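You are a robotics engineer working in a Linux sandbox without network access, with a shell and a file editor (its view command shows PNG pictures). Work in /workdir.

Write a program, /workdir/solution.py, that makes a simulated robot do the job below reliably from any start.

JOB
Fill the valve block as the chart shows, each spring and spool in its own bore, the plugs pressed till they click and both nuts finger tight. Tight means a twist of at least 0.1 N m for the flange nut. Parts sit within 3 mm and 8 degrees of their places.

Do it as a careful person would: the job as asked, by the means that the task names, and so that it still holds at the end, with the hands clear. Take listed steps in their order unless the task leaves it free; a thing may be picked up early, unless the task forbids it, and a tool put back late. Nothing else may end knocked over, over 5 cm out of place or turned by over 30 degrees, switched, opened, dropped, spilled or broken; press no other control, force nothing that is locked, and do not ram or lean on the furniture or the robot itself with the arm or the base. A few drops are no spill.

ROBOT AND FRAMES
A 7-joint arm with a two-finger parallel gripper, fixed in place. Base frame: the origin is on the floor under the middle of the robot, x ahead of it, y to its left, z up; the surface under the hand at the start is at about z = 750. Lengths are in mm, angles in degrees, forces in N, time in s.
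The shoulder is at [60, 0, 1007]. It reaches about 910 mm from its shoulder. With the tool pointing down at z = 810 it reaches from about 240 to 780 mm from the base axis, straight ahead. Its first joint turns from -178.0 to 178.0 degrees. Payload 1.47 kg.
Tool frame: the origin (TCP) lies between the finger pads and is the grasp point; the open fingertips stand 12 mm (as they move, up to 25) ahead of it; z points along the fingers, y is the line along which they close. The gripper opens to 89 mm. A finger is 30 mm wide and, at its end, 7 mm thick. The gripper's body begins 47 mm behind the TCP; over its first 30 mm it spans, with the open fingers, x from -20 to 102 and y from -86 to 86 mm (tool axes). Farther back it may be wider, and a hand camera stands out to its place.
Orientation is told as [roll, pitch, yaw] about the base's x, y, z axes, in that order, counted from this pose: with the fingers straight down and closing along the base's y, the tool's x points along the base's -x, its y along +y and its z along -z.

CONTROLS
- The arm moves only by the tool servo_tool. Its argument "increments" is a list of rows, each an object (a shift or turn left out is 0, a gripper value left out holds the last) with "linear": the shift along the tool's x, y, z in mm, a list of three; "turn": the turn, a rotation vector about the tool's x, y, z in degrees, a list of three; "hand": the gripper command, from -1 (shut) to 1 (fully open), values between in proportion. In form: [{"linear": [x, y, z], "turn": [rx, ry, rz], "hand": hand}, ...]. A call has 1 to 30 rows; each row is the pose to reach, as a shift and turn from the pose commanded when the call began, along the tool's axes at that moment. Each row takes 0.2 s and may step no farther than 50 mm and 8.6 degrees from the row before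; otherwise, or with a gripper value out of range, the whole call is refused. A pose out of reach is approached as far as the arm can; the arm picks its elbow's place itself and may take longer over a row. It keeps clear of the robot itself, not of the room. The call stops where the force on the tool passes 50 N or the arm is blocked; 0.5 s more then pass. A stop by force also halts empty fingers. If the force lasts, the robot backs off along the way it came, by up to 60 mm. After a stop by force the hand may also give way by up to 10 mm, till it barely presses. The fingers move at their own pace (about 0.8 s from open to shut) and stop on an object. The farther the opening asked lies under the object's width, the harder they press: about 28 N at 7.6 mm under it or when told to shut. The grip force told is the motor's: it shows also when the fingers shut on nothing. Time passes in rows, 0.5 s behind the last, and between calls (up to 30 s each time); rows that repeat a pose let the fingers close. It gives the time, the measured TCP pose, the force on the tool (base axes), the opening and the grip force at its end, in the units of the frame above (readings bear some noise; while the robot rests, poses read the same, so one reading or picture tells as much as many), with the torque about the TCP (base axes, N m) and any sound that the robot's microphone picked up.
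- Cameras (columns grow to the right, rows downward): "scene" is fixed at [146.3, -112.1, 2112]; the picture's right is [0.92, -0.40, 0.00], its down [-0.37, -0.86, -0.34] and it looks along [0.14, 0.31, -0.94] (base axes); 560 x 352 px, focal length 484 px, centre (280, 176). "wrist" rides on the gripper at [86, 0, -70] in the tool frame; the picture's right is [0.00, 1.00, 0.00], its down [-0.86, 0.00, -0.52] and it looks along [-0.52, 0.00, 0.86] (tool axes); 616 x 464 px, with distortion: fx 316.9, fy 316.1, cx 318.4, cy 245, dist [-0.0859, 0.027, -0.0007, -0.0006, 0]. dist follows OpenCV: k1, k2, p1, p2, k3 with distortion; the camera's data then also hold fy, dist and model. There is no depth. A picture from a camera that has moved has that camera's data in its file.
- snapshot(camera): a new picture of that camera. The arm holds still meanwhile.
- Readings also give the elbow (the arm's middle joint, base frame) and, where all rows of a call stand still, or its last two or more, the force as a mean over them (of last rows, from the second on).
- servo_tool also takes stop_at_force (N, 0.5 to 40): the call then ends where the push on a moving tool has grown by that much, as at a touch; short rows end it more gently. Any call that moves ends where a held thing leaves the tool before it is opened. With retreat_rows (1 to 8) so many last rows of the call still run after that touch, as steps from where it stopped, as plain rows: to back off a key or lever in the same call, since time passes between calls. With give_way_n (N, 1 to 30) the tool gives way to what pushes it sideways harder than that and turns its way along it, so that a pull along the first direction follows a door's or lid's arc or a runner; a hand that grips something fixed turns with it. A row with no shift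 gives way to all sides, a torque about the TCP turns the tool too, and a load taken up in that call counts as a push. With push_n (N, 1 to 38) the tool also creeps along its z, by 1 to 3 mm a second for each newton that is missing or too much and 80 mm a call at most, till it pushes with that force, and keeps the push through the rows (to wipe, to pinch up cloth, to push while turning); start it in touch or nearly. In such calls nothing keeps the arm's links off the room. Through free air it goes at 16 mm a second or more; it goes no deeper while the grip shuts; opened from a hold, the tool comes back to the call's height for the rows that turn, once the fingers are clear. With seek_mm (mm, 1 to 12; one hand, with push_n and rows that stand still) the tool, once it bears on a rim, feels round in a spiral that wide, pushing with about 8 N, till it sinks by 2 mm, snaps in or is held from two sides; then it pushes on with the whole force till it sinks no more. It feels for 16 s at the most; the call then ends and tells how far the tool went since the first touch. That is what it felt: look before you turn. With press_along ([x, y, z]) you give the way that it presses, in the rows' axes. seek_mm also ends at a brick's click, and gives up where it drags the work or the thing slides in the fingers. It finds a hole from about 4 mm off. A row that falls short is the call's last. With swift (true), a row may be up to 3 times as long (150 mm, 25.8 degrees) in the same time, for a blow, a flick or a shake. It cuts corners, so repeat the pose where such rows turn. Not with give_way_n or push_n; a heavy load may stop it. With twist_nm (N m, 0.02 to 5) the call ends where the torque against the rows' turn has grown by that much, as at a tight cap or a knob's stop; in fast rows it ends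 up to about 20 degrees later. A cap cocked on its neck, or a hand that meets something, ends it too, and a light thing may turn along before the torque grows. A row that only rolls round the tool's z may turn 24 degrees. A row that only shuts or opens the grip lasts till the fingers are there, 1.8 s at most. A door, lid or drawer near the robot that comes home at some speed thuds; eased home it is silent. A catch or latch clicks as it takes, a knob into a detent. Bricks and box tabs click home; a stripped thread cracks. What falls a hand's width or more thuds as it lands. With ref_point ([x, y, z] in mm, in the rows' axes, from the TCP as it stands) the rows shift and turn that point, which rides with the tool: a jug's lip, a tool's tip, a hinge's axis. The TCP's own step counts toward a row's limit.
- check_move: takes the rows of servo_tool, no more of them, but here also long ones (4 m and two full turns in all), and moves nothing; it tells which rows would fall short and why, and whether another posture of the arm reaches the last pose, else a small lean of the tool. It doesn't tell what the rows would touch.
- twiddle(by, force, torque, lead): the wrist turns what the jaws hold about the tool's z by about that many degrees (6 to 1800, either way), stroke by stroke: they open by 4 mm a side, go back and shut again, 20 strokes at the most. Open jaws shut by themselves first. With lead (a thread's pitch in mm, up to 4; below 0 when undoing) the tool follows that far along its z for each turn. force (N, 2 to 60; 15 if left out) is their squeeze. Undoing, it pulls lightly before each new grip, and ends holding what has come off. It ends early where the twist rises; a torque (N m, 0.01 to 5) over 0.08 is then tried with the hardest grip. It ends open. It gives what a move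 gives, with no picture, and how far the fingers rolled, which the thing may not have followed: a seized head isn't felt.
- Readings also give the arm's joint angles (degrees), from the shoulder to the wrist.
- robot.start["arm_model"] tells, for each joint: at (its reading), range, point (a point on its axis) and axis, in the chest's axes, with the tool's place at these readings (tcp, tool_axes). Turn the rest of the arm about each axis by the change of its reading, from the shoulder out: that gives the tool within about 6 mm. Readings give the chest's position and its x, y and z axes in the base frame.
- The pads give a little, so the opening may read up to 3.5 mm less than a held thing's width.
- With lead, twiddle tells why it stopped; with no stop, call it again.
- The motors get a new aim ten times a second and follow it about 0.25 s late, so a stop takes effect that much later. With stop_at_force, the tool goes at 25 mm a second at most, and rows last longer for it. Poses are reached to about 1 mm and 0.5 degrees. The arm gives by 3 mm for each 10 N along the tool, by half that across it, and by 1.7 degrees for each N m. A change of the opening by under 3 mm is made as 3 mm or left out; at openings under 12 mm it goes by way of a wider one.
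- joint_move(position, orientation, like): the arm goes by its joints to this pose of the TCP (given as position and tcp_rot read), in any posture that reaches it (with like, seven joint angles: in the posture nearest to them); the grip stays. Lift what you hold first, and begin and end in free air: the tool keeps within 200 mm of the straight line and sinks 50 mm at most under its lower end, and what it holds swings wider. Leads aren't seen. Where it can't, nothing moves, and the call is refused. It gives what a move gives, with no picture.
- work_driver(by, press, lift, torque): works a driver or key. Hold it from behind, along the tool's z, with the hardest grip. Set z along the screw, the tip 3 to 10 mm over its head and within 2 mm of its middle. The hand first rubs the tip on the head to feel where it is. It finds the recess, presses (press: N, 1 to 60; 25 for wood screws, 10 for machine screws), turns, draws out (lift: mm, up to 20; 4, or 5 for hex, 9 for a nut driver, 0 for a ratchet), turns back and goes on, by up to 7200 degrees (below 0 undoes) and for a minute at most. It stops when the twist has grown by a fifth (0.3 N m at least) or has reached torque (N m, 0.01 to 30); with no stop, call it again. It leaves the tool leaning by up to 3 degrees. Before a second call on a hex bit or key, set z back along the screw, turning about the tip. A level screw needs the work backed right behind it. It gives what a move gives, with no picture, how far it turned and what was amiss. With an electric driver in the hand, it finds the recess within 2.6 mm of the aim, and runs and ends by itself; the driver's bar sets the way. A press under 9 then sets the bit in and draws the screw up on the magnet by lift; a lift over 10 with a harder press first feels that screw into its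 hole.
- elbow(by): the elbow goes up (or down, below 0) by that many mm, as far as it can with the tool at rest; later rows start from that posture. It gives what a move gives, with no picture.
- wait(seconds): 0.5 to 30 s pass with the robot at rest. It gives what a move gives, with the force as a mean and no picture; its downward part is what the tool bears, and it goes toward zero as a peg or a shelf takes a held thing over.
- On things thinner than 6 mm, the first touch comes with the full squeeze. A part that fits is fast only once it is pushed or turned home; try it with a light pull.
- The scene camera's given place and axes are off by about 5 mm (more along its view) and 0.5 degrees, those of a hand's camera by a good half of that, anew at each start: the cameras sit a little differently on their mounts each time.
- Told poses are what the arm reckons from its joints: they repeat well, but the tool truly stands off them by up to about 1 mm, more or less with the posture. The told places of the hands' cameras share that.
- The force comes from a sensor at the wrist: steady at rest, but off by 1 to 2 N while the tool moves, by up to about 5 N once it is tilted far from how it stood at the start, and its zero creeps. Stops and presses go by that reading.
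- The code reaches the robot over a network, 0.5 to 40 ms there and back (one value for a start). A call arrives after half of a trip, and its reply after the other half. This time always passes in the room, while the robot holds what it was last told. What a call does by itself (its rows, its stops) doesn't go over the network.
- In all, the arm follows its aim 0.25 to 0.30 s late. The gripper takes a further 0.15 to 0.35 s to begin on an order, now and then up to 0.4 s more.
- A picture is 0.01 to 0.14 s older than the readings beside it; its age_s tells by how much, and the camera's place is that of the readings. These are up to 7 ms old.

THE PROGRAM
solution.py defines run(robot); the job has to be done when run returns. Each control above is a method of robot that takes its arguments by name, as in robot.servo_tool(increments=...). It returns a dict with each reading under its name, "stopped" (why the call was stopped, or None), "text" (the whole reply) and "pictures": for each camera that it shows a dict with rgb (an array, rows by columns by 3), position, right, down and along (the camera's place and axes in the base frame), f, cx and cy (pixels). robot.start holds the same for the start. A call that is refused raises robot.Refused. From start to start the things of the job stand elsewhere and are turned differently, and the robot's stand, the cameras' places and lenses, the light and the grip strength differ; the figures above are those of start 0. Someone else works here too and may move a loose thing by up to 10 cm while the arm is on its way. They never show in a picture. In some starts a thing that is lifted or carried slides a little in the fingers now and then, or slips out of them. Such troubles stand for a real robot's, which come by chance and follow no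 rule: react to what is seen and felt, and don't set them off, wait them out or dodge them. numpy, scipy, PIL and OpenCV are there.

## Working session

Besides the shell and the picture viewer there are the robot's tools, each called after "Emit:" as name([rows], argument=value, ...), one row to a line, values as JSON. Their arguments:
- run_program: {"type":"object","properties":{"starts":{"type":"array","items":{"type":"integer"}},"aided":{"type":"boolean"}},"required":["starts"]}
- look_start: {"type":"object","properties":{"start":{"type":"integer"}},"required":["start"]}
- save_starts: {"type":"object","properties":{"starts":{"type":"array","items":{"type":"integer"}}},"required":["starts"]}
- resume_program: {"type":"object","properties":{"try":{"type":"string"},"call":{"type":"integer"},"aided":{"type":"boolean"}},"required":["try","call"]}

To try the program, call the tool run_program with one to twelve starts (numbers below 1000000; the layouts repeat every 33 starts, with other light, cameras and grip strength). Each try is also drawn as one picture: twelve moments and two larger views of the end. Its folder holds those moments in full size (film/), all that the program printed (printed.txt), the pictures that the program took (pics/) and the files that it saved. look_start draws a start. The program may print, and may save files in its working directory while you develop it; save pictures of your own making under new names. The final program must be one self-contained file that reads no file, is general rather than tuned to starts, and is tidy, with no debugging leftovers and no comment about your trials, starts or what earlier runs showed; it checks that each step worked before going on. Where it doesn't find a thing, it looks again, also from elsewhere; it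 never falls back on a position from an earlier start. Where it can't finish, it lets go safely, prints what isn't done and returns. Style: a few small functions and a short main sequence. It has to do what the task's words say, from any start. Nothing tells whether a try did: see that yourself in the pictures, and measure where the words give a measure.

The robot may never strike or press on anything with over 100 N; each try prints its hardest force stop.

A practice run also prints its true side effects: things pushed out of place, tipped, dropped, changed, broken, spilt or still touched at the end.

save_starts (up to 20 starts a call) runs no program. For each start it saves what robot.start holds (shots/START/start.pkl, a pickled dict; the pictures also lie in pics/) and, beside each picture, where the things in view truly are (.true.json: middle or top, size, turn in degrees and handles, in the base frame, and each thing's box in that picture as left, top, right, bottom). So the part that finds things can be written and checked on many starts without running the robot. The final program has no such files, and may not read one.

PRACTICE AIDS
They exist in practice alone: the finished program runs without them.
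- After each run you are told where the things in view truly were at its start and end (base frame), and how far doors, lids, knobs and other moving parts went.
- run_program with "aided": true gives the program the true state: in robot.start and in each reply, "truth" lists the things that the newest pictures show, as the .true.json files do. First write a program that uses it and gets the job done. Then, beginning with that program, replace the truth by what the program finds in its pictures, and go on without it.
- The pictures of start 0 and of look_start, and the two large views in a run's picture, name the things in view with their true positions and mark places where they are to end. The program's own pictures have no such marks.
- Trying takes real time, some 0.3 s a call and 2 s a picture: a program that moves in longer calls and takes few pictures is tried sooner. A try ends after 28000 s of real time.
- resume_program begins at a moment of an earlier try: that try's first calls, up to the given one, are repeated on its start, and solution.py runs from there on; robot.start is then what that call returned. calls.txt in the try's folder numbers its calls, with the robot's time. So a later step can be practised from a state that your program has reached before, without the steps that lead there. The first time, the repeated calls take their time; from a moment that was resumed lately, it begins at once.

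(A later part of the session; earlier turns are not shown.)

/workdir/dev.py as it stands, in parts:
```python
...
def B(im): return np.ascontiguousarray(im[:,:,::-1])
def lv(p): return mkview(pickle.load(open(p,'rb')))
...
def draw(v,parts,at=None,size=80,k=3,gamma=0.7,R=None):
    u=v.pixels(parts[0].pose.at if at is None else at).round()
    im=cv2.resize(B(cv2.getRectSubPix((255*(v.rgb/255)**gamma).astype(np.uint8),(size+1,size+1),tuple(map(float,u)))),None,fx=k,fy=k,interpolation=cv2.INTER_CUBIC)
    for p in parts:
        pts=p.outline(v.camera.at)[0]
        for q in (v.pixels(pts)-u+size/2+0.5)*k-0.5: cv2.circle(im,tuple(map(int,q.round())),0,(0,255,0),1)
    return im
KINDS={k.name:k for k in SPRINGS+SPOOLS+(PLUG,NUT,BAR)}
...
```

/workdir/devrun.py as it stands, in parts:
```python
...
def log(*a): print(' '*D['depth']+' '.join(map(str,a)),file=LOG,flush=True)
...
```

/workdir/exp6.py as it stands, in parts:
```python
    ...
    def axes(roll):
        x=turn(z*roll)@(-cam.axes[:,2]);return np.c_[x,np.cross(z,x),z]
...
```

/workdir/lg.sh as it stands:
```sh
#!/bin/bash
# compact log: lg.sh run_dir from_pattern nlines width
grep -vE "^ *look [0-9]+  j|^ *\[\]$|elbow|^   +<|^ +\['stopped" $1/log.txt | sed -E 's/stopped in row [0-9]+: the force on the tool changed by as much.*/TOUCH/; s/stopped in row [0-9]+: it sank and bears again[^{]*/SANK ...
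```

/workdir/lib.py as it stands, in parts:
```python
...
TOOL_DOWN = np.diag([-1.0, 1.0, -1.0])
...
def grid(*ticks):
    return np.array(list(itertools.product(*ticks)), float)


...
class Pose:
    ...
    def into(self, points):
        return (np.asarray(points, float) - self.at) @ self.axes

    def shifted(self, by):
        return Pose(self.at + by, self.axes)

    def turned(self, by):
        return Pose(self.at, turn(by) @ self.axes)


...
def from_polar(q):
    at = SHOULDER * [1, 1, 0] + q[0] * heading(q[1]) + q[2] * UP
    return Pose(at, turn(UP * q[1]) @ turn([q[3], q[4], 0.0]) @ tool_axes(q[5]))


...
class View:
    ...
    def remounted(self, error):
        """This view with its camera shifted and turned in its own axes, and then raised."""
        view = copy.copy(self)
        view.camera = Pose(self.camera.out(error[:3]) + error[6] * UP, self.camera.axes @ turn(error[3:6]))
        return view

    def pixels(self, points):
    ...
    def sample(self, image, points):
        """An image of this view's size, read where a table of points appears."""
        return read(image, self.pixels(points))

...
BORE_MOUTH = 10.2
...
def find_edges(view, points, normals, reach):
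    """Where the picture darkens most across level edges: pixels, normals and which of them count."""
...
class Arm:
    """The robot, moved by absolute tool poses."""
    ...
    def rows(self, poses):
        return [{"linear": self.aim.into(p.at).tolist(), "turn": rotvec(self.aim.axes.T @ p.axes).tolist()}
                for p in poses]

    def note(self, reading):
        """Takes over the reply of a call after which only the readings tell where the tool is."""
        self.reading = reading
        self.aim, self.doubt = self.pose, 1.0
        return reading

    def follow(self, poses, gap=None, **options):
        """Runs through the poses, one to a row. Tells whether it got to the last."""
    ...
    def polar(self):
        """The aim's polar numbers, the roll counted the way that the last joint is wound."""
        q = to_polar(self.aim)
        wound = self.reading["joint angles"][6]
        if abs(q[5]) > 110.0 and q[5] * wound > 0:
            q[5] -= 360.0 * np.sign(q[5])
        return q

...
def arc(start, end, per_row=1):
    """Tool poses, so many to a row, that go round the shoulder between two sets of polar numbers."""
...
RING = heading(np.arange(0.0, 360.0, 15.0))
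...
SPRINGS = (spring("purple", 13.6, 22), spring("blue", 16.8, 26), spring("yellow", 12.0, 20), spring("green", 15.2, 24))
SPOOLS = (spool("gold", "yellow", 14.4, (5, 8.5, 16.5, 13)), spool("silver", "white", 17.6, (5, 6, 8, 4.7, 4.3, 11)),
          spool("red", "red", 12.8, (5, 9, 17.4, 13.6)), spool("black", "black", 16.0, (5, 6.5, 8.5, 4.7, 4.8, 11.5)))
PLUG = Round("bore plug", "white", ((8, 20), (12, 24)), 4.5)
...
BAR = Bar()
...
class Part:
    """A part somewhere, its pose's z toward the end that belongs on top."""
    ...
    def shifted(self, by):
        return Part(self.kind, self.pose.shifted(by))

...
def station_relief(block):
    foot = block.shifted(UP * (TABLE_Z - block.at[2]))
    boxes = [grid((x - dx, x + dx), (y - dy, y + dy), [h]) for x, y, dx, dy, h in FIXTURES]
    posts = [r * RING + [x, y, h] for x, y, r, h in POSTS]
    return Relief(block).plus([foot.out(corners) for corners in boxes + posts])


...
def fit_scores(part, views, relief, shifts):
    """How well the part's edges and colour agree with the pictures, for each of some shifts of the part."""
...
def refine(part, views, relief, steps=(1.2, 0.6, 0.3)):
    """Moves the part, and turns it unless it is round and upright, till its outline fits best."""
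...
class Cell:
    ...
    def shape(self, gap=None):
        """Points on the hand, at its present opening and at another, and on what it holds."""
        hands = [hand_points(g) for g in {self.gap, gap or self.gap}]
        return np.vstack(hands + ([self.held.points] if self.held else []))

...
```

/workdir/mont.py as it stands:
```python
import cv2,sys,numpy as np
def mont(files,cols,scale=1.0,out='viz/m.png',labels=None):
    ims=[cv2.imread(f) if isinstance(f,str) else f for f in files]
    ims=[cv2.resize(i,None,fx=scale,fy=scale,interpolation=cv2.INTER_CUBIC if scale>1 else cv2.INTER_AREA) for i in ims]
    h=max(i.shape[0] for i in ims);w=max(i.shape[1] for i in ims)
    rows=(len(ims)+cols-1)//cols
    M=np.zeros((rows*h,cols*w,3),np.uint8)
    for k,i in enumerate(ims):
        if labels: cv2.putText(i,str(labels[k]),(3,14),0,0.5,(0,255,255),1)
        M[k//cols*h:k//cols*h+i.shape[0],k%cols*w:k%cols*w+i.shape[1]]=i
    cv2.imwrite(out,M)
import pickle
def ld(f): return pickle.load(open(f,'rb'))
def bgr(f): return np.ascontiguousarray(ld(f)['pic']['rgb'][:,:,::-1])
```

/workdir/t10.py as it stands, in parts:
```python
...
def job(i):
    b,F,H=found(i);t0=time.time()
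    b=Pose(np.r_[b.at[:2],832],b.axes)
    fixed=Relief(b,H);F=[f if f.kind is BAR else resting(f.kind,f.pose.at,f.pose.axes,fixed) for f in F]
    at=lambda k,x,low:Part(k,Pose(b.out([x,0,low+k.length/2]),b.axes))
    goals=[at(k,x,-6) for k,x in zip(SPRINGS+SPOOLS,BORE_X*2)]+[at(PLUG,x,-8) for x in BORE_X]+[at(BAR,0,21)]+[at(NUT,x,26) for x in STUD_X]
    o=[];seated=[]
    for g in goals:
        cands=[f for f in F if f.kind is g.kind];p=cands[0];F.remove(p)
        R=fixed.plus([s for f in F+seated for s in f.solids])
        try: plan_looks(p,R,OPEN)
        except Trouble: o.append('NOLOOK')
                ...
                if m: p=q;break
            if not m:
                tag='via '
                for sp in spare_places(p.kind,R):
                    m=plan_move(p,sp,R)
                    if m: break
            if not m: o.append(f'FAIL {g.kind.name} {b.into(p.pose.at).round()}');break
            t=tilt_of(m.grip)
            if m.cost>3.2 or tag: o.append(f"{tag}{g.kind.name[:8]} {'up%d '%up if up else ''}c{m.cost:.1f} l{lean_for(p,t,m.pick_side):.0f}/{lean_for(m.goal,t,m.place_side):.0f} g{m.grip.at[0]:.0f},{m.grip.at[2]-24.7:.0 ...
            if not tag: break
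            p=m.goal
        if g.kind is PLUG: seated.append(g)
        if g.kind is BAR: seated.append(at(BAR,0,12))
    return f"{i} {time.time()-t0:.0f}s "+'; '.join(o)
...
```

```bash
cd /workdir && cat > st.py <<'E'
import re,sys,glob
for d in sys.argv[1:]:
    out=[]
    for l in open(d+'/log.txt'):
        m=re.match(r'(drop_in|press_plug|lay_bar|screw_on)\( *(\w+) (\w+)',l)
        if m: out.append('\n ' [len(out)>0 and 1:0 or 1][:0]+' |'+m[2][:3]+m[3][:4]); took=False
        if 'held off' in l: took=True
        if not out: continue
        m=re.search(r'lower -> (\S+)',l)
        if m and took: out.append(' %.1f'%float(m[1]))
        m=re.search(r"'push_n': (\d+).*?\} \[(.*?)\] \[(.*?)\]",l)
        if m: out.append(' P%s(%s F%s)'%(m[1],','.join(m[2].split()),m[3].split()[-1]))
        if 'heard' in l: out.append(' '+re.search(r"'heard': '(.*?)'",l)[1].upper())
        m=re.search(r"twiddle .*?\} \[(.*?)\]",l)
        if m: out.append(' T%s%s'%(m[1].split()[2],'!' if 'twist' in l else ''))
        if 'in block' in l:
            b=eval(l.split('in block:')[1]); out.append(' ='+','.join(f"{x[2]:.0f}"+(f"t{x[3]}" if x[3]>1 else '') for x in b[-1:]))
    print(d[5:],''.join(out))
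E
python st.py runs/016_start{0,1,2,5,27}
```

```text
016_start0  |purspri 0.5 =764 |golspoo 0.3 =781 |bluspri 0.3 =764 |silspoo 12.4 P5(-18.4,1.1,24.7 F6.0) =785 |yelspri 0.4 =764 |redspoo 18.6 P5(17.6,-0.8,24.7 F8.9) =779 |grespri -0.7 =764 |blaspoo 16.0 P5(46.,0.2,25.2 F0.9) =783 |borplug 6.3 P10(-49.8,-0.3,27.9 F0.7) =827 2.6 P35(-54.2,0.6,36. F34.6) SNAP |borplug |borplug 1.3 =827 2.4 P35(-17.5,0.3,36. F35.6) SNAP |borplug 1.4 =827 2.6 P35(18.3,0.6,36.1 F34.8) SNAP |borplug |borplug 1.1 =827 2.7 P35(54.,0.7,35.8 F34.6) SNAP |retbar |retbar -0.1 1.9 |flanut 3.9 T49.4 T46.6 T45.5! =851 |flanut 3.8 T50.1 T46.5 T45.8! =851
016_start1  |purspri |purspri -0.1 =764 |golspoo 5.2 P5(-47.5,-0.1,25.5 F5.8) =781 |bluspri -0.1 =764 |silspoo -0.2 =785 |yelspri |yelspri -0.3 =764 |redspoo 0.0 =779 |grespri -0.6 =764 |blaspoo 14.8 P5(45.7,-0.1,25.6 F1.1) =783 |borplug 6.0 P10(-50.3,-0.6,28.3 F1.5) =827 2.8 P35(-53.9,0.7,36.4 F36.4) SNAP |borplug |borplug 5.3 P10(-17.3,0.5,28.4 F4.9) =827 2.8 P35(-17.8,0.5,36.4 F33.7) SNAP |borplug 1.4 =827 2.9 P35(18.5,0.6,36.4 F35.7) SNAP |borplug 1.2 =827 3.0 P35(54.4,0.4,36.5 F34.8) SNAP |retbar |retbar 0.0 2.2 |flanut 4.2 T51. T48.8 T47.6! =851 |flanut 4.3 T50.6 T48.4 T48.1! =851
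016_start2  |purspri -0.1 =764 |golspoo 16.1 P5(-45.5,-1.,25. F4.0) =781 |bluspri 0.6 =764 |silspoo 4.0 P5(-19.2,1.2,25. F3.7) =785 |yelspri 0.1 =764 |redspoo 18.4 P5(17.2,11.4,24.9 F0.9) =779 |grespri -1.0 =764 |blaspoo -0.8 =783 |borplug 3.8 P10(-50.8,-1.3,27.9 F1.6) =827 3.1 P35(-54.4,0.5,35.8 F33.9) SNAP |borplug |borplug 1.4 =827 2.7 P35(-17.7,0.1,35.6 F34.2) SNAP |borplug 1.3 =827 2.8 P35(18.4,0.,35.9 F36.0) SNAP |borplug 1.5 =827 2.7 P35(54.2,0.7,36. F34.0) SNAP |retbar |retbar 0.2 2.3 |flanut 3.9 T49.9 T46.7 T45.6! =851 |flanut 3.5 T51. T48.4 T48.! =851
016_start5  |purspri 0.1 =764 |golspoo 16.8 P5(-46.1,-0.1,25.1 F0.2) =781 |bluspri 0.1 =764 |silspoo 11.6 P5(-17.5,-2.2,25.4 F0.6) =785 |yelspri |yelspri 0.4 =764 |redspoo 0.7 =779 |grespri -0.4 =764 |blaspoo 0.0 =783 |borplug 1.4 =827 2.8 P35(-53.7,0.5,36.1 F34.7) SNAP |borplug |borplug 1.4 =827 2.8 P35(-17.9,0.5,36.2 F35.2) SNAP |borplug 1.4 =827 2.8 P35(18.2,0.7,36.2 F35.2) SNAP |borplug 1.5 =827 2.8 P35(54.1,0.2,36.3 F34.6) SNAP |retbar |retbar -0.3 1.6 |flanut 4.1 T49.9 T47. T46.! =851 |flanut 4.1 T50.3 T46.6 T45.9! =851
016_start27  |purspri -0.1 =764 |golspoo 12.9 P5(-45.,0.2,26.2 F0.2) =781 |bluspri 0.3 =819t15 |silspoo 39.4 P5(-19.2,3.6,36.4 F0.5) =785 |yelspri 0.5 =764 |redspoo -0.1 =779 |grespri 0.2 =764 |blaspoo 1.1 =783 |borplug 1.3 =827 2.5 P35(-54.3,0.5,37.4 F34.6) SNAP |borplug |borplug 1.4 =827 2.8 P35(-18.,0.1,37.3 F32.7) SNAP |borplug 0.8 =827 2.6 P35(17.9,0.4,37.2 F35.4) SNAP |borplug 1.0 =827 3.0 P35(54.3,0.4,37.5 F36.4) SNAP |retbar |retbar -0.5 2.2 |flanut 4.0 T51.5 T49.2 T48.4! =851 |flanut 3.9 T51.7 T49.8 T48.8! =851
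```

```bash
cd /workdir && cat > insp.py <<'E'
from dev import *
import re
def cases(dirs):
    for d in dirs:
        last=[];step=None
        for l in open(d+'/log.txt'):
            m=re.match(r'(drop_in|press_plug|lay_bar|screw_on)\( *(\w+ \w+) (\S+)\)',l)
            if m: step=(KINDS[m[2]],float(m[3]))
            m=re.match(r' *look (\d+)',l)
            if m: last.append(int(m[1]))
            if 'in block' in l:
                yield d,step[0],step[1],[f'{d}/v{n:03d}.pkl' for n in last[-2:]],eval(l.split('in block:')[1])
E
python - <<'E'
from insp import *
ims=[]
for s in (0,1,2,5,27,3):
    row=[]
    for d,k,x,fs,t in cases([f'runs/016_start{s}']):
        if k in SPRINGS+SPOOLS:
            v=lv(fs[1]);b=Pose(**v.block)
            u=v.pixels(b.out([x,0,0]))
            row.append(cv2.resize(B(cv2.getRectSubPix(v.rgb,(76,76),tuple(map(float,u)))),None,fx=2,fy=2,interpolation=cv2.INTER_CUBIC))
    ims+=row+[np.zeros_like(row[0])]*(8-len(row))
print(b.into(v.camera.at),u)
mont(ims,8)
E
```

```text
[ 53.81  -1.18 117.83] [319.2   52.99]
```

View /workdir/viz/m.png

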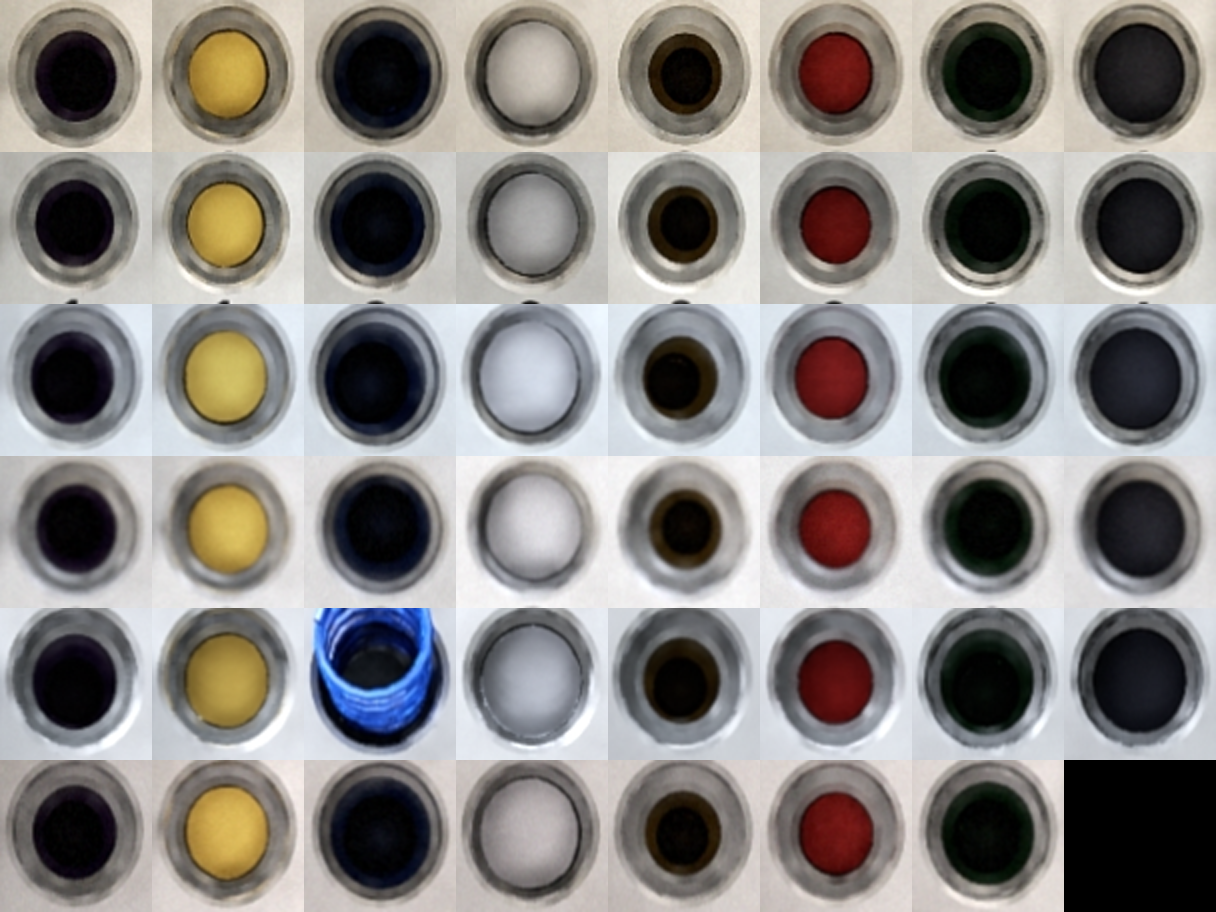

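```bash
cd /workdir && python - <<'E'
from insp import *
import colorsys,collections
R=collections.defaultdict(list)
for d,k,x,fs,t in cases(sorted(glob.glob('runs/016_start*'))):
    if k in SPRINGS+SPOOLS:
        v=lv(fs[1]);b=Pose(**v.block)
        z=-10 if k in SPOOLS else k.length-70
        rs=np.linspace(k.width/2-2,k.width/2,4) if k in SPRINGS else np.linspace(1,k.width/2-2,4)
        c=v.sample(v.rgb.astype(np.float32),b.out(rs[:,None,None]*RING+[x,0,z])).mean((0,1))
        w=np.median(v.sample(v.rgb.astype(np.float32),b.out(13*RING[None]+[x,0,0])),(0,1))
        q=c/w
        h,s,l=colorsys.rgb_to_hsv(*q)
        R[k.name].append(f"{h*360:.0f}/{s:.2f}/{l:.2f}")
for k in R: print(k,' '.join(R[k]))
E
```

```text
purple spring 284/0.45/0.02 275/0.51/0.02 263/0.52/0.02 263/0.57/0.02 264/0.58/0.02 265/0.58/0.02 273/0.62/0.02 273/0.60/0.02 271/0.66/0.03 272/0.56/0.04
gold spool 46/0.61/0.92 46/0.60/0.92 46/0.58/0.91 46/0.57/0.91 44/0.62/0.78 46/0.59/0.93 44/0.62/0.94 46/0.59/0.90 47/0.57/0.86
blue spring 228/0.60/0.03 229/0.74/0.03 230/0.72/0.04 229/0.69/0.03 220/0.70/0.58 230/0.75/0.03 230/0.65/0.04 230/0.71/0.04
silver spool 249/0.01/0.87 257/0.02/0.82 235/0.03/0.87 226/0.05/0.73 256/0.02/0.87 239/0.02/0.85 247/0.02/0.83
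yellow spring 28/0.79/0.03 29/0.78/0.03 29/0.80/0.03 29/0.70/0.03 30/0.78/0.03 32/0.82/0.04
red spool 3/0.82/0.49 2/0.85/0.44 1/0.79/0.50 1/0.84/0.40 2/0.83/0.48 1/0.83/0.49
green spring 122/0.45/0.02 130/0.54/0.01 136/0.47/0.02 137/0.43/0.03 121/0.53/0.02 123/0.55/0.03
black spool 250/0.11/0.17 240/0.15/0.14 238/0.19/0.19 230/0.26/0.14 242/0.16/0.16
```

```bash
cd /workdir && grep -E "held off" runs/016_start*/log.txt | sed -E 's/ +/ /g; s/runs.016_//; s/.log.txt//; s/ j .*//' | python -c "
import sys,re
for l in sys.stdin:
    v=list(map(float,re.search(r'off \[(.*?)\]',l)[1].split()));t=eval(re.search(r'tilt (\[.*?\])',l)[1])
    if abs(v[0])>1.4 or abs(v[2])>1.1 or max(t)>2: print(l.strip())
"; ./lg.sh runs/016_start27 "gold spool -54" 48 130 | grep -v "^ *settled\|^ <move" | cut -c1-130 | head -40; python - <<'E'
from dev import *
import re
ims=[]
for l in open('runs/016_start27/log.txt'):
    m=re.match(r' *look (\d+) held',l)
    if m and len(ims)<6:
        v=lv('runs/016_start27/v%03d.pkl'%int(m[1]));h=Pose(**v.held[1])
        p=Part(KINDS[v.held[0]],Pose(v.tool.out(h.at),v.tool.axes@h.axes))
        ims.append(draw(v,[p],size=150,k=2))
mont(ims,3)
E
```

```text
start1: look 71 held off [-1.7 0.5 1.1] tilt [11] gap 12.0
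start27: look 38 held off [-1.9 -0.8 -0.1] tilt [1] gap 16.7
start27: look 44 held off [-3.5 -0.9 -0.1] tilt [11] gap 17.3
drop_in( gold spool -54.00) call 79 t130
 lc -> <gold spool [ 17.8 54.6 -76.8] ax0.00 s0.86 err[ 1. -0.1 -0.3]t90>
 None
 take( <move c4.8 lean 15/15 side 103/-38 grip -26,-8 goal [ 359.9 -170.1 -76.8]>) call 86 t141
 lower -> 0.08
 set_down( <move c4.8 lean 15/15 side 103/-38 grip -26,-8 goal [ 359.9 -170.1 -76.8]>) call 93 t163
 . {'f': 2.5} [ 376.2 -182.1 -52.2] [-0.7, 0.1, 0.6] [-0.02, -0.1, 0.02] gap 14.4 TOUCH
 lower -> 0.66
 lc -> <gold spool [ 358.1 -172.7 -76.8] ax-0.00 s0.77 err[ 0.1 -1.7 -0.3]t90>
 None
 take( <move c5.7 lean -38/52 side -39/45 grip 0,5 goal [ 359.9 -170.1 -62.5]>) call 105 t188
 lower -> -0.70
 set_down( <move c5.7 lean -38/52 side -39/45 grip 0,5 goal [ 359.9 -170.1 -62.5]>) call 113 t211
 lower -> 0.48
 lc -> <gold spool [ 360.5 -170.1 -62.5] ax1.00 s0.94 err[-0.3 -1.1 0. ]t0>
 take( <move c1.9 lean 0/0 side 45/-180 grip 8,12 goal [-54. -0. -9.5]>) call 124 t233
 lower -> -0.16
 look 32 held off [ 1. -0.7 0.1] tilt [1] gap 14.4
 . {'f': 3.0} [-46.1 0.4 40.7] [0.2, -0.3, -0.2] [0.04, -0.08, -0.02] gap 14.4 TOUCH
 lower -> 12.88
 . {'push_n': 5, 'seek_mm': 2} [-45. 0.2 26.2] [1.1, 0.8, 0.2] [-0.03, -0.14, -0.03] gap 14.4 SANK{'the tool went since the first 
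 in block: [('gold spoo', [-54.4, -0.2], 781.0, 0)]
drop_in -> True
drop_in( blue spring -18.00) call 144 t286
 lc -> <blue spring [ -65.9 -153.4 -71. ] ax1.00 s0.67 err[ 0.8 -0.7 0. ]t0>
 take( <move c0.4 lean 0/0 side 105/105 grip 0,-3 goal [-18. -0. 5.]>) call 150 t294
 lower -> 0.37
 look 38 held off [-1.9 -0.8 -0.1] tilt [1] gap 16.7
 lower -> 0.26
 in block: [('blue spri', [-19.4, 1.7], 819.0, 15)]
drop_in -> True
drop_in( silver spool -18.00) call 170 t321
 lc -> <silver spool [ 17.6 -215.6 -64.5] ax1.00 s0.90 err[ 0.8 -0.3 0. ]t0>
 take( <move c1.3 lean 0/0 side 90/105 grip 0,10 goal [-18. -0. -7.5]>) call 176 t329
```

View /workdir/viz/m.png

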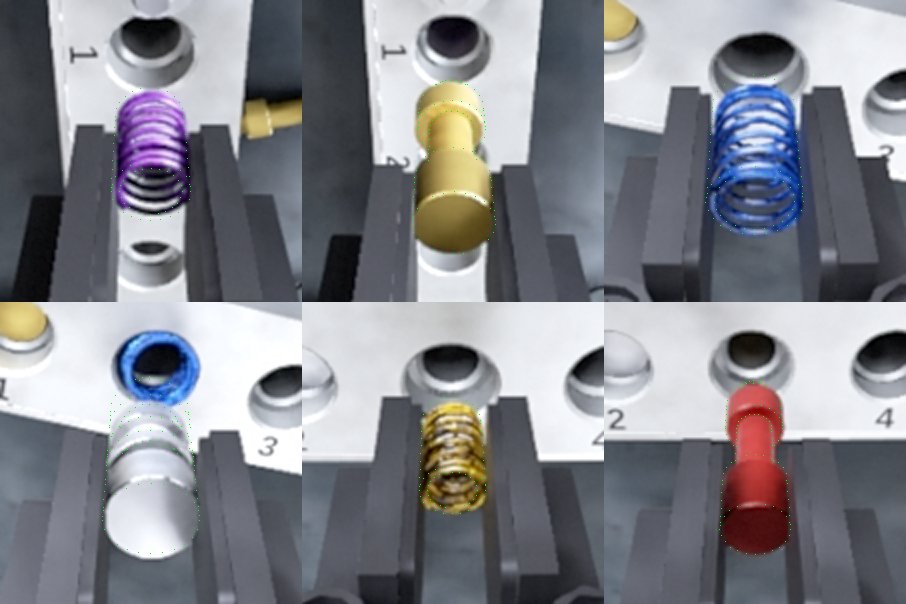

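```bash
cd /workdir && ls runs/016_start18/*.pkl | wc -l; python - <<'E'
from dev import *
b,H=pickle.load(open('runs/016_start18/map.pkl','rb'));b=Pose(**b)
im=cv2.applyColorMap(np.clip((H.astype(np.float32)-750)*4,0,255).astype(np.uint8),cv2.COLORMAP_VIRIDIS)
cv2.circle(im,(700-410,320-44),5,(0,0,255),1)
im=im[::-1][200:700,100:716]
v=lv('runs/016_start18/v028.pkl')
v2=lv('runs/016_start6/v005.pkl');v3=lv('runs/016_start6/v012.pkl')
mont([im,B(v.rgb),B(v2.rgb),B(v3.rgb)],2,0.9)
E
```

```text
34
```

View /workdir/viz/m.png

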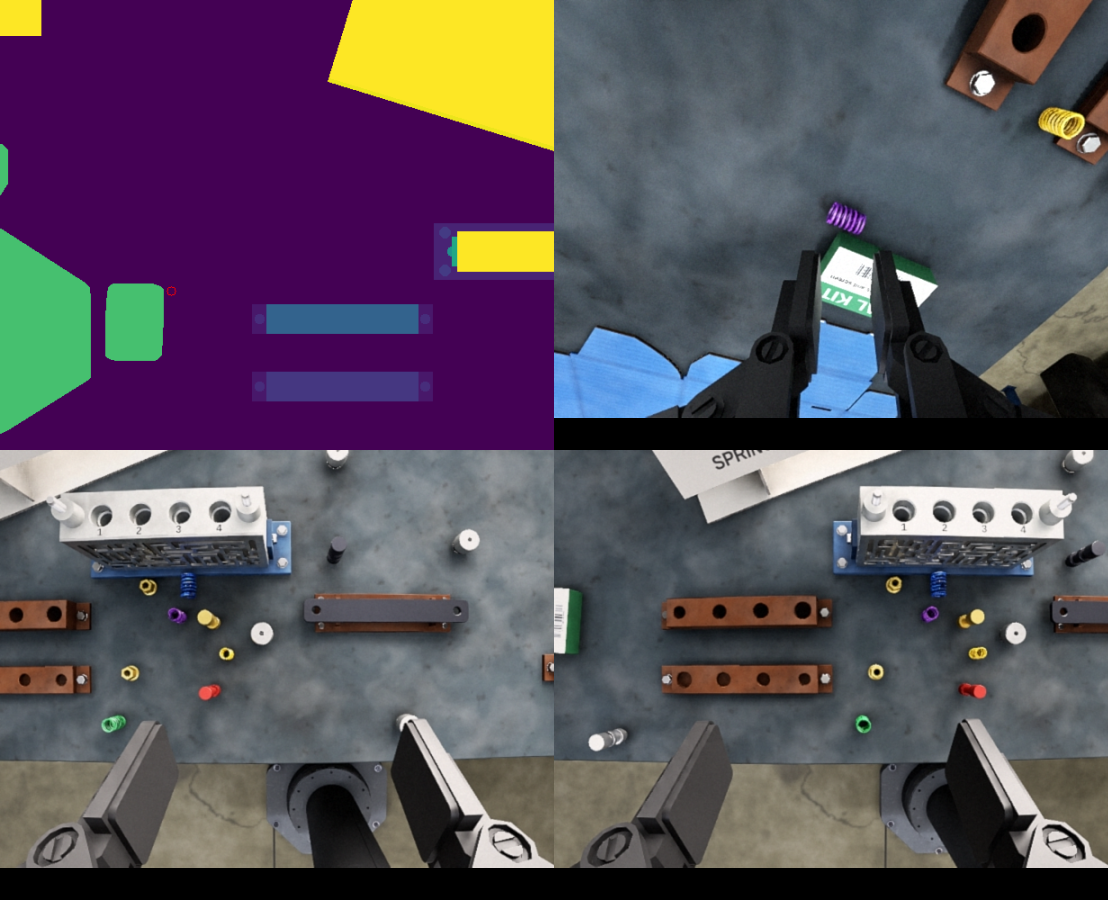

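```bash
cd /workdir && cp solution.py sol016.py && (cat lib.py; cat <<'E'

def run(robot):
    arm=Arm(robot);np.set_printoptions(precision=1,suppress=True)
    def show(n,r=None):
        r=r or arm.reading
        print(n,r['time'],r['position'],r['tcp_rot'],r['joint angles'],r['elbow'],r['stopped'],[k for k in r if 'reach' in k])
    show('start')
    q=arm.polar()
    way=arc(q,q+[0,20,0,0,0,-100])
    r=robot.check_move(increments=arm.rows(way));print({k:v for k,v in r.items() if k!='pictures'})
    r=robot.check_move(increments=arm.rows(way[:1]));print({k:v for k,v in r.items() if k!='pictures'})
    arm.note(robot.elbow(by=400));show('elbow')
    arm.note(robot.elbow(by=400));show('elbow')
    q=arm.polar()
    arm.follow(arc(q,np.r_[360,q[1],1120,0,0,q[5]]));show('up')
    q=arm.polar()
    for roll in (q[5],120,-120):
        p=from_polar(np.r_[360,q[1],1120,0,0,roll])
        rpy=Rotation.from_matrix(p.axes@TOOL_DOWN).as_euler('xyz',degrees=True)
        arm.note(robot.joint_move(position=p.at.tolist(),orientation=rpy.tolist(),like=[q[1],-10,0,100,0,90,-roll]));show('jm %d'%roll)
E
) > solution.py
```

```text
(no output)
```

Emit:
resume_program(try="016_start9", call=79)

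```text
start 9: the program ran to its end; ended at 144 s after 8 calls; force stops 0; side effects: none; picture: runs/017_start9/film.png
truly, at the start (base frame, mm): purple spring middle [419.0, 271.0, 761.0], turned 63.0 degrees; gold spool middle [440.0, 457.0, 771.0], turned -72.0 degrees; blue spring middle [499.0, 190.0, 763.0], turned 75.0 degrees; silver spool middle [366.0, 291.0, 769.0], turned -72.0 degrees; yellow spring middle [410.0, 613.0, 760.0], turned -166.0 degrees; red spool middle [463.0, 516.0, 772.0], turned 154.0 degrees; green spring middle [480.0, 340.0, 762.0], turned 114.0 degrees; black spool middle [515.0, 300.0, 770.0], turned -138.0 degrees; retaining bar middle [707.0, 120.0, 764.0], turned -45.0 degrees; bore plug middle [650.0, 73.0, 760.0], turned 99.0 degrees; bore plug middle [706.0, 336.0, 760.0], turned -115.0 degrees; bore plug middle [551.0, 201.0, 760.0], turned -61.0 degrees; bore plug middle [743.0, 181.0, 760.0], turned 109.0 degrees; flange nut middle [615.0, 205.0, 755.0], turned -43.0 degrees; flange nut middle [644.0, 393.0, 755.0], turned 20.0 degrees
truly, at the end (base frame, mm): gold spool middle [440.0, 457.0, 771.0], turned -72.0 degrees; blue spring middle [499.0, 190.0, 763.0], turned 75.0 degrees; silver spool middle [366.0, 291.0, 769.0], turned -72.0 degrees; yellow spring middle [410.0, 613.0, 760.0], turned -166.0 degrees; red spool middle [463.0, 516.0, 772.0], turned 154.0 degrees; green spring middle [480.0, 340.0, 762.0], turned 114.0 degrees; black spool middle [515.0, 300.0, 770.0], turned -138.0 degrees; retaining bar middle [707.0, 120.0, 764.0], turned -45.0 degrees; bore plug middle [650.0, 73.0, 760.0], turned 99.0 degrees; bore plug middle [706.0, 336.0, 760.0], turned -115.0 degrees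; bore plug middle [551.0, 201.0, 760.0], turned -61.0 degrees; bore plug middle [743.0, 181.0, 760.0], turned 109.0 degrees; flange nut middle [615.0, 205.0, 755.0], turned -43.0 degrees; flange nut middle [644.0, 393.0, 755.0], turned 20.0 degrees
start 128.2 [502.0, 309.8, 885.3] [-0.1, 0.1, -135.2] [152.9, -56.1, -96.2, 103.6, -57.6, 77.2, 26.1] [303.0, -66.2, 1166.0] None []
{'stopped': None, 'text': 'every row is in reach', 'every row is in reach': ''}
{'stopped': None, 'text': 'every row is in reach', 'every row is in reach': ''}
elbow 129.6 [502.2, 309.6, 885.2] [-0.2, -0.1, -134.8] [168.6, -28.0, -126.8, 106.5, -25.9, 58.7, 7.3] [230.0, 8.9, 1251.1] None ['out of reach, approached as far as the arm can']
elbow 130.5 [502.2, 309.6, 885.2] [-0.2, -0.1, -134.7] [173.5, -25.3, -133.0, 106.8, -21.6, 57.4, 4.5] [221.1, 19.9, 1257.0] None ['out of reach, approached as far as the arm can']
up 132.7 [353.8, 207.4, 1118.8] [0.3, 0.2, -135.0] [151.0, 36.0, -136.4, 112.5, 23.8, 94.4, -34.2] [-46.0, 100.1, 1266.1] None []
jm 10 136.2 [353.8, 207.7, 1120.5] [-0.1, 0.2, -134.7] [34.6, -22.1, 0.4, 113.6, 0.3, 88.3, -10.3] [9.0, -34.9, 1298.0] None []
jm 120 139.0 [353.6, 208.0, 1120.9] [0.1, 0.0, -24.8] [49.4, -22.5, -10.8, 113.4, -4.1, 88.6, -115.7] [25.9, -55.0, 1297.0] None []
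jm -120 144.3 [353.6, 207.8, 1120.3] [-0.2, 0.0, 95.1] [21.6, -22.6, 10.5, 113.5, 3.9, 88.5, 116.2] [-3.9, -15.0, 1297.1] None []
```

```bash
cd /workdir && export OMP_NUM_THREADS=1 OPENBLAS_NUM_THREADS=1 && cat > t18.py <<'E'
from dev import *
import re,sys
from multiprocessing import Pool
class Open:
    def hides(s,p,e): return np.zeros(len(p),bool)
def held_fit(held,view,W=(0.006,0.003,0.0008)):
    tool=view.tool
    shifts=grid(np.arange(-7,7.1,0.5),[0.0],np.arange(-3,8.1,0.5))
    best_=None
    for tilt in np.arange(-15,16,2.5)*(0.4 if held.kind is BAR else 1):
        pose=held.pose.turned([0,tilt,0])
        part=Part(held.kind,Pose(tool.out(pose.at),tool.axes@pose.axes))
        s=np.max([fit_scores(part,[view],Open(),(shifts+[0,y,0])@tool.axes.T) for y in (-1,-.5,0,.5,1)],0)
        s=s-W[0]*abs(shifts[:,0])*2-W[1]*abs(shifts[:,2])*2-W[2]*abs(tilt)*5
        i=s.argmax()
        if best_ is None or s[i]>best_[0]: best_=(s[i],shifts[i],tilt)
        if tilt==0: nom=s[np.argmin(np.linalg.norm(shifts,axis=1))]
    return best_,nom
def job(a):
    d,n,off,dz=a
    v=lv(f'{d}/v{n:03d}.pkl');h=Part(KINDS[v.held[0]],Pose(**v.held[1]))
    v=v.remounted(np.r_[np.zeros(6),-dz]);v.clear=np.ones(v.rgb.shape[:2],np.float32)
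    (s,sh,t),nom=held_fit(h,v)
    rng=np.random.default_rng(n);p=np.array([rng.uniform(-4,4),0,rng.uniform(0,5)]);pt=rng.uniform(-10,10)*(0.4 if h.kind is BAR else 1)
    (s2,sh2,t2),nom2=held_fit(Part(h.kind,h.pose.shifted(-p).turned([0,-pt,0])),v)
    return h.kind.name,s,nom,sh[0]-off[0],sh[2]-off[2],t,s2-nom2,sh2[0]-p[0]-off[0],sh2[2]-p[2]-off[2],t2-pt,off[0]
if __name__=='__main__':
    A=[]
    for d in sorted(glob.glob('runs/016_start*')):
        for l in open(d+'/log.txt'):
            if l.startswith('measure'): dz=float(l.split()[-1].strip(']') or l.split()[-2])
            m=re.match(r' *look (\d+) held off \[(.*?)\]',l)
            if m: A.append((d,int(m[1]),list(map(float,m[2].split())),dz))
    R=Pool(2).map(job,A)
    for k in KINDS:
        r=np.array([x[1:] for x in R if x[0]==k])
        print(f"{k[:10]:10} n{len(r)} s{r[:,0].min():.2f}-{r[:,0].max():.2f} gain<{(r[:,0]-r[:,1]).max():.2f} dx{r[:,2].mean():.1f}±{r[:,2].std():.1f} dz{r[:,3].mean():.1f}±{r[:,3].std():.1f} t{r[:,4].mean():.1f}±{r[:,4].std():.1f} | gain>{r[:,5].min():.2f} dx{r[:,6].mean():.1f}±{r[:,6].std():.1f} dz{r[:,7].mean():.1f}±{r[:,7].std():.1f} t{r[:,8].std():.1f} raw{r[:,9].std():.1f}")
E
time python t18.py
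```

```text
purple spr n10 s0.28-0.59 gain<0.16 dx0.0±0.4 dz1.3±0.9 t-5.8±1.6 | gain>0.07 dx1.0±1.1 dz0.5±1.5 t0.8 raw0.5
blue sprin n8 s0.36-0.63 gain<0.26 dx-0.4±0.9 dz1.8±1.3 t-5.0±1.8 | gain>0.07 dx0.5±2.3 dz1.2±1.8 t3.0 raw0.7
yellow spr n6 s0.36-0.72 gain<0.25 dx0.5±0.8 dz1.4±1.0 t-1.7±6.7 | gain>0.02 dx2.1±1.8 dz-0.3±2.3 t6.2 raw0.8
green spri n6 s0.36-0.54 gain<0.16 dx-0.5±1.0 dz3.0±1.8 t-7.1±1.7 | gain>0.08 dx-0.5±1.0 dz2.5±1.3 t2.1 raw0.4
gold spool n9 s0.69-0.80 gain<0.34 dx-0.5±0.7 dz1.3±0.7 t-1.1±1.2 | gain>0.23 dx-0.5±0.8 dz1.6±0.7 t0.9 raw0.5
silver spo n7 s0.35-0.48 gain<0.23 dx-1.7±0.4 dz2.6±0.8 t-1.4±3.5 | gain>0.07 dx-1.6±0.8 dz2.6±1.2 t4.0 raw1.4
red spool  n6 s0.66-0.79 gain<0.31 dx-0.7±1.2 dz2.0±1.3 t0.0±0.0 | gain>0.21 dx-1.8±1.1 dz3.5±1.0 t1.1 raw0.8
black spoo n5 s0.39-0.66 gain<0.21 dx-2.1±1.3 dz3.3±1.7 t0.0±0.0 | gain>0.12 dx-2.4±1.2 dz3.7±1.9 t1.1 raw0.4
bore plug  n20 s0.25-0.48 gain<0.33 dx-1.7±1.8 dz2.9±2.1 t0.8±4.3 | gain>0.03 dx-2.4±2.2 dz1.2±3.1 t7.3 raw0.5
flange nut n10 s0.47-0.75 gain<0.28 dx0.3±0.6 dz1.4±1.0 t-0.5±1.0 | gain>0.00 dx-0.3±1.8 dz2.1±2.1 t2.9 raw0.5
retaining  n5 s0.69-0.86 gain<0.38 dx0.4±0.6 dz2.6±0.5 t-0.6±0.5 | gain>0.27 dx0.4±0.6 dz2.6±0.4 t1.0 raw0.3
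real	0m31.540s
user	0m59.095s
sys	0m0.455s
```

```bash
cd /workdir && export OMP_NUM_THREADS=1 OPENBLAS_NUM_THREADS=1 && cat > t19.py <<'E'
from insp import *
import collections
def clear(v,b,x):
    n=-RING@b.axes.T
    pts=b.out([x,0,0])-BORE_MOUTH*n
    return find_edges(v,pts,n,2)[2].mean()
R=collections.defaultdict(list)
for d,k,x,fs,t in cases(sorted(glob.glob('runs/016_start*'))):
    vs=[lv(f) for f in fs];b=Pose(**vs[0].block)
    if k in SPRINGS+SPOOLS: R[k.name].append('%.2f/%.2f'%tuple(clear(v,b,x) for v in vs))
    else:
        rel=station_relief(b);h=-7 if k is PLUG else 17
        p=refine(Part(k,Pose(b.out([x,0,h+k.length/2]),b.axes)),vs,rel)
        q=refine(Part(k,Pose(b.out([x+36 if k is PLUG else -x,0,h+k.length/2]),b.axes)),vs,rel) if x<50 else p
        R[k.name].append('%.2f z%.1f(%.2f)'%(p.score,b.into(p.pose.at)[2]-h-k.length/2,q.score))
for k in R: print(k,' '.join(R[k]))
for f,x in (('015_start7/v022',-54),('015_start7/v052',54)):
    v=lv('runs/'+f+'.pkl');print(clear(v,Pose(**v.block),x))
E
python t19.py; grep -h -A12 "^lay_bar" runs/016_start{0,1,2,5,27}/log.txt | grep -c xx; grep -h -B1 "lay_bar -> True" runs/016_start{0,1,2,5,27}/log.txt | grep retain
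```

```text
purple spring 1.00/0.92 0.96/0.92 1.00/0.67 1.00/0.88 1.00/0.58 0.88/0.88 1.00/0.83 1.00/0.83 1.00/0.67 0.96/0.50
gold spool 0.83/0.71 0.79/0.75 0.71/0.71 0.71/0.92 0.54/0.46 0.62/0.71 0.75/0.79 0.79/0.71 1.00/0.71
blue spring 1.00/0.92 0.96/0.92 0.96/1.00 1.00/1.00 0.67/0.58 0.88/1.00 0.88/0.96 1.00/0.88
silver spool 0.58/0.46 0.58/0.71 0.67/0.88 0.54/0.54 0.54/0.71 0.62/0.62 0.71/0.79
yellow spring 0.88/0.62 0.92/0.83 0.92/0.92 0.83/0.54 0.79/0.79 0.96/0.75
red spool 0.92/0.71 0.96/0.92 0.88/0.88 0.96/0.46 0.88/0.83 0.92/0.79
green spring 0.96/0.92 0.96/0.96 1.00/0.96 0.96/0.83 0.96/1.00 1.00/0.96
black spool 1.00/0.88 1.00/1.00 1.00/1.00 0.92/0.75 1.00/1.00
bore plug 0.43 z1.5(0.10) 0.48 z0.9(0.09) 0.52 z0.0(0.16) 0.56 z0.9(0.56) 0.40 z0.6(0.11) 0.51 z0.6(0.13) 0.52 z1.2(0.16) 0.50 z1.8(0.50) 0.48 z0.9(0.06) 0.56 z0.6(0.05) 0.54 z0.9(0.10) 0.59 z0.6(0.59) 0.42 z1.5(0.09) 0.43 z0.6(0.07) 0.44 z0.9(0.13) 0.45 z1.5(0.45) 0.50 z0.9(0.10) 0.45 z0.9(0.07) 0.46 z0.6(0.10) 0.49 z0.6(0.49)
flange nut 0.76 z0.3(0.02) 0.75 z0.3(0.75) 0.78 z0.9(0.04) 0.77 z1.2(0.77) 0.80 z1.2(0.00) 0.78 z0.9(0.78) 0.83 z0.6(0.00) 0.78 z0.0(0.78) 0.73 z0.6(0.01) 0.71 z0.6(0.71)
0.5833333333333334
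0.5416666666666666
0
 look_closely -> <retaining bar [ 1.1 -0.6 15.1] ax1.00 s1.00 err[-0.3 -1.8  0.6]t0>
 look_closely -> <retaining bar [ 1.1 -0.6 14.5] ax1.00 s0.99 err[ 0.3 -1.9  0. ]t0>
 look_closely -> <retaining bar [ 0.3 -0.3 15.1] ax1.00 s1.02 err[-0.6 -0.5  0.6]t0>
 look_closely -> <retaining bar [ 0.2  0.6 13.9] ax1.00 s0.86 err[ 0.7  0.5 -0.6]t0>
 look_closely -> <retaining bar [ 0.3 -0.  15.1] ax1.00 s0.93 err[0.3 0.3 0.6]t0>
```

```bash
cd /workdir && export OMP_NUM_THREADS=1 OPENBLAS_NUM_THREADS=1 && sed -i 's/v=v.remounted(np.r_\[np.zeros(6),-dz\]);//' t18.py && python t18.py; sed -i 's/np.r_\[b.at\[:2\],832\]/np.r_[b.at[:2],834]/; s/fixed=Relief(b,H);/fixed=Relief(b,np.maximum(H,station_relief(b).heights));/; s/if m.cost>3.2 or tag/if m.cost>9 or tag/' t10.py; time python t10.py | awk 'NF>2' | cut -c1-220
```

```text
purple spr n10 s0.27-0.59 gain<0.17 dx-0.3±0.6 dz-0.2±0.9 t-5.2±2.1 | gain>0.04 dx0.6±1.1 dz-1.1±1.4 t1.1 raw0.5
blue sprin n8 s0.35-0.64 gain<0.14 dx-0.9±1.0 dz0.4±0.8 t-4.4±1.7 | gain>0.07 dx0.6±1.9 dz-0.9±1.8 t2.1 raw0.7
yellow spr n6 s0.36-0.75 gain<0.11 dx0.3±0.8 dz-0.4±0.6 t-1.2±6.6 | gain>0.04 dx0.9±2.2 dz-0.8±2.3 t5.8 raw0.8
green spri n6 s0.37-0.56 gain<0.15 dx-0.6±1.0 dz1.1±1.6 t-7.1±1.7 | gain>0.10 dx-0.6±1.4 dz0.4±1.5 t3.6 raw0.4
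gold spool n9 s0.70-0.80 gain<0.21 dx-1.0±0.6 dz0.0±0.5 t-0.6±1.0 | gain>0.22 dx-0.5±0.9 dz-0.3±0.5 t0.9 raw0.5
silver spo n7 s0.36-0.50 gain<0.17 dx-1.7±0.4 dz0.8±0.5 t-1.4±3.5 | gain>0.04 dx-1.7±0.8 dz1.0±0.8 t4.0 raw1.4
red spool  n6 s0.67-0.79 gain<0.09 dx-1.0±0.9 dz0.5±0.7 t0.0±0.0 | gain>0.18 dx-2.3±1.0 dz2.0±0.8 t0.6 raw0.8
black spoo n5 s0.40-0.67 gain<0.19 dx-2.7±0.8 dz2.2±1.6 t0.5±1.0 | gain>0.17 dx-2.7±1.3 dz2.0±2.0 t1.1 raw0.4
bore plug  n20 s0.25-0.49 gain<0.13 dx-1.9±1.6 dz1.1±1.9 t1.1±3.7 | gain>0.06 dx-1.7±1.8 dz0.2±2.7 t5.2 raw0.5
flange nut n10 s0.47-0.74 gain<0.10 dx0.2±0.5 dz-0.4±0.4 t-0.8±1.1 | gain>0.01 dx-0.2±1.8 dz-0.1±2.0 t2.7 raw0.5
retaining  n5 s0.70-0.87 gain<0.09 dx0.3±0.6 dz0.2±0.8 t-0.4±0.5 | gain>0.11 dx0.4±0.6 dz0.3±0.6 t0.6 raw0.3
2 25s via flange n c1.3 l8/8 g-2,-2
3 26s NOLOOK; FAIL black spool [153. 304. -74.]
5 26s via flange n c3.3 l30/30 g-10,-1
6 37s via blue spr up9 c1.5 l-6/-8 g-6,0; via flange n c1.3 l0/0 g8,-2
9 18s FAIL flange nut [-13.  73. -78.]
10 15s via flange n c3.0 l22/22 g-10,-1
12 31s via black sp c1.2 l2/0 g0,-6; via flange n c1.1 l0/0 g6,-2
19 15s via flange n c2.1 l-8/-8 g-2,-1
22 41s via purple s up9 c1.0 l0/0 g2,-1
23 25s via black sp c7.7 l47/52 g-4,7
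26 18s FAIL flange nut [ 37.  55. -78.]
27 19s via gold spo c4.2 l15/15 g-24,-8
28 23s FAIL flange nut [ 81.  72. -78.]
real	5m57.088s
user	11m36.305s
sys	0m1.026s
```

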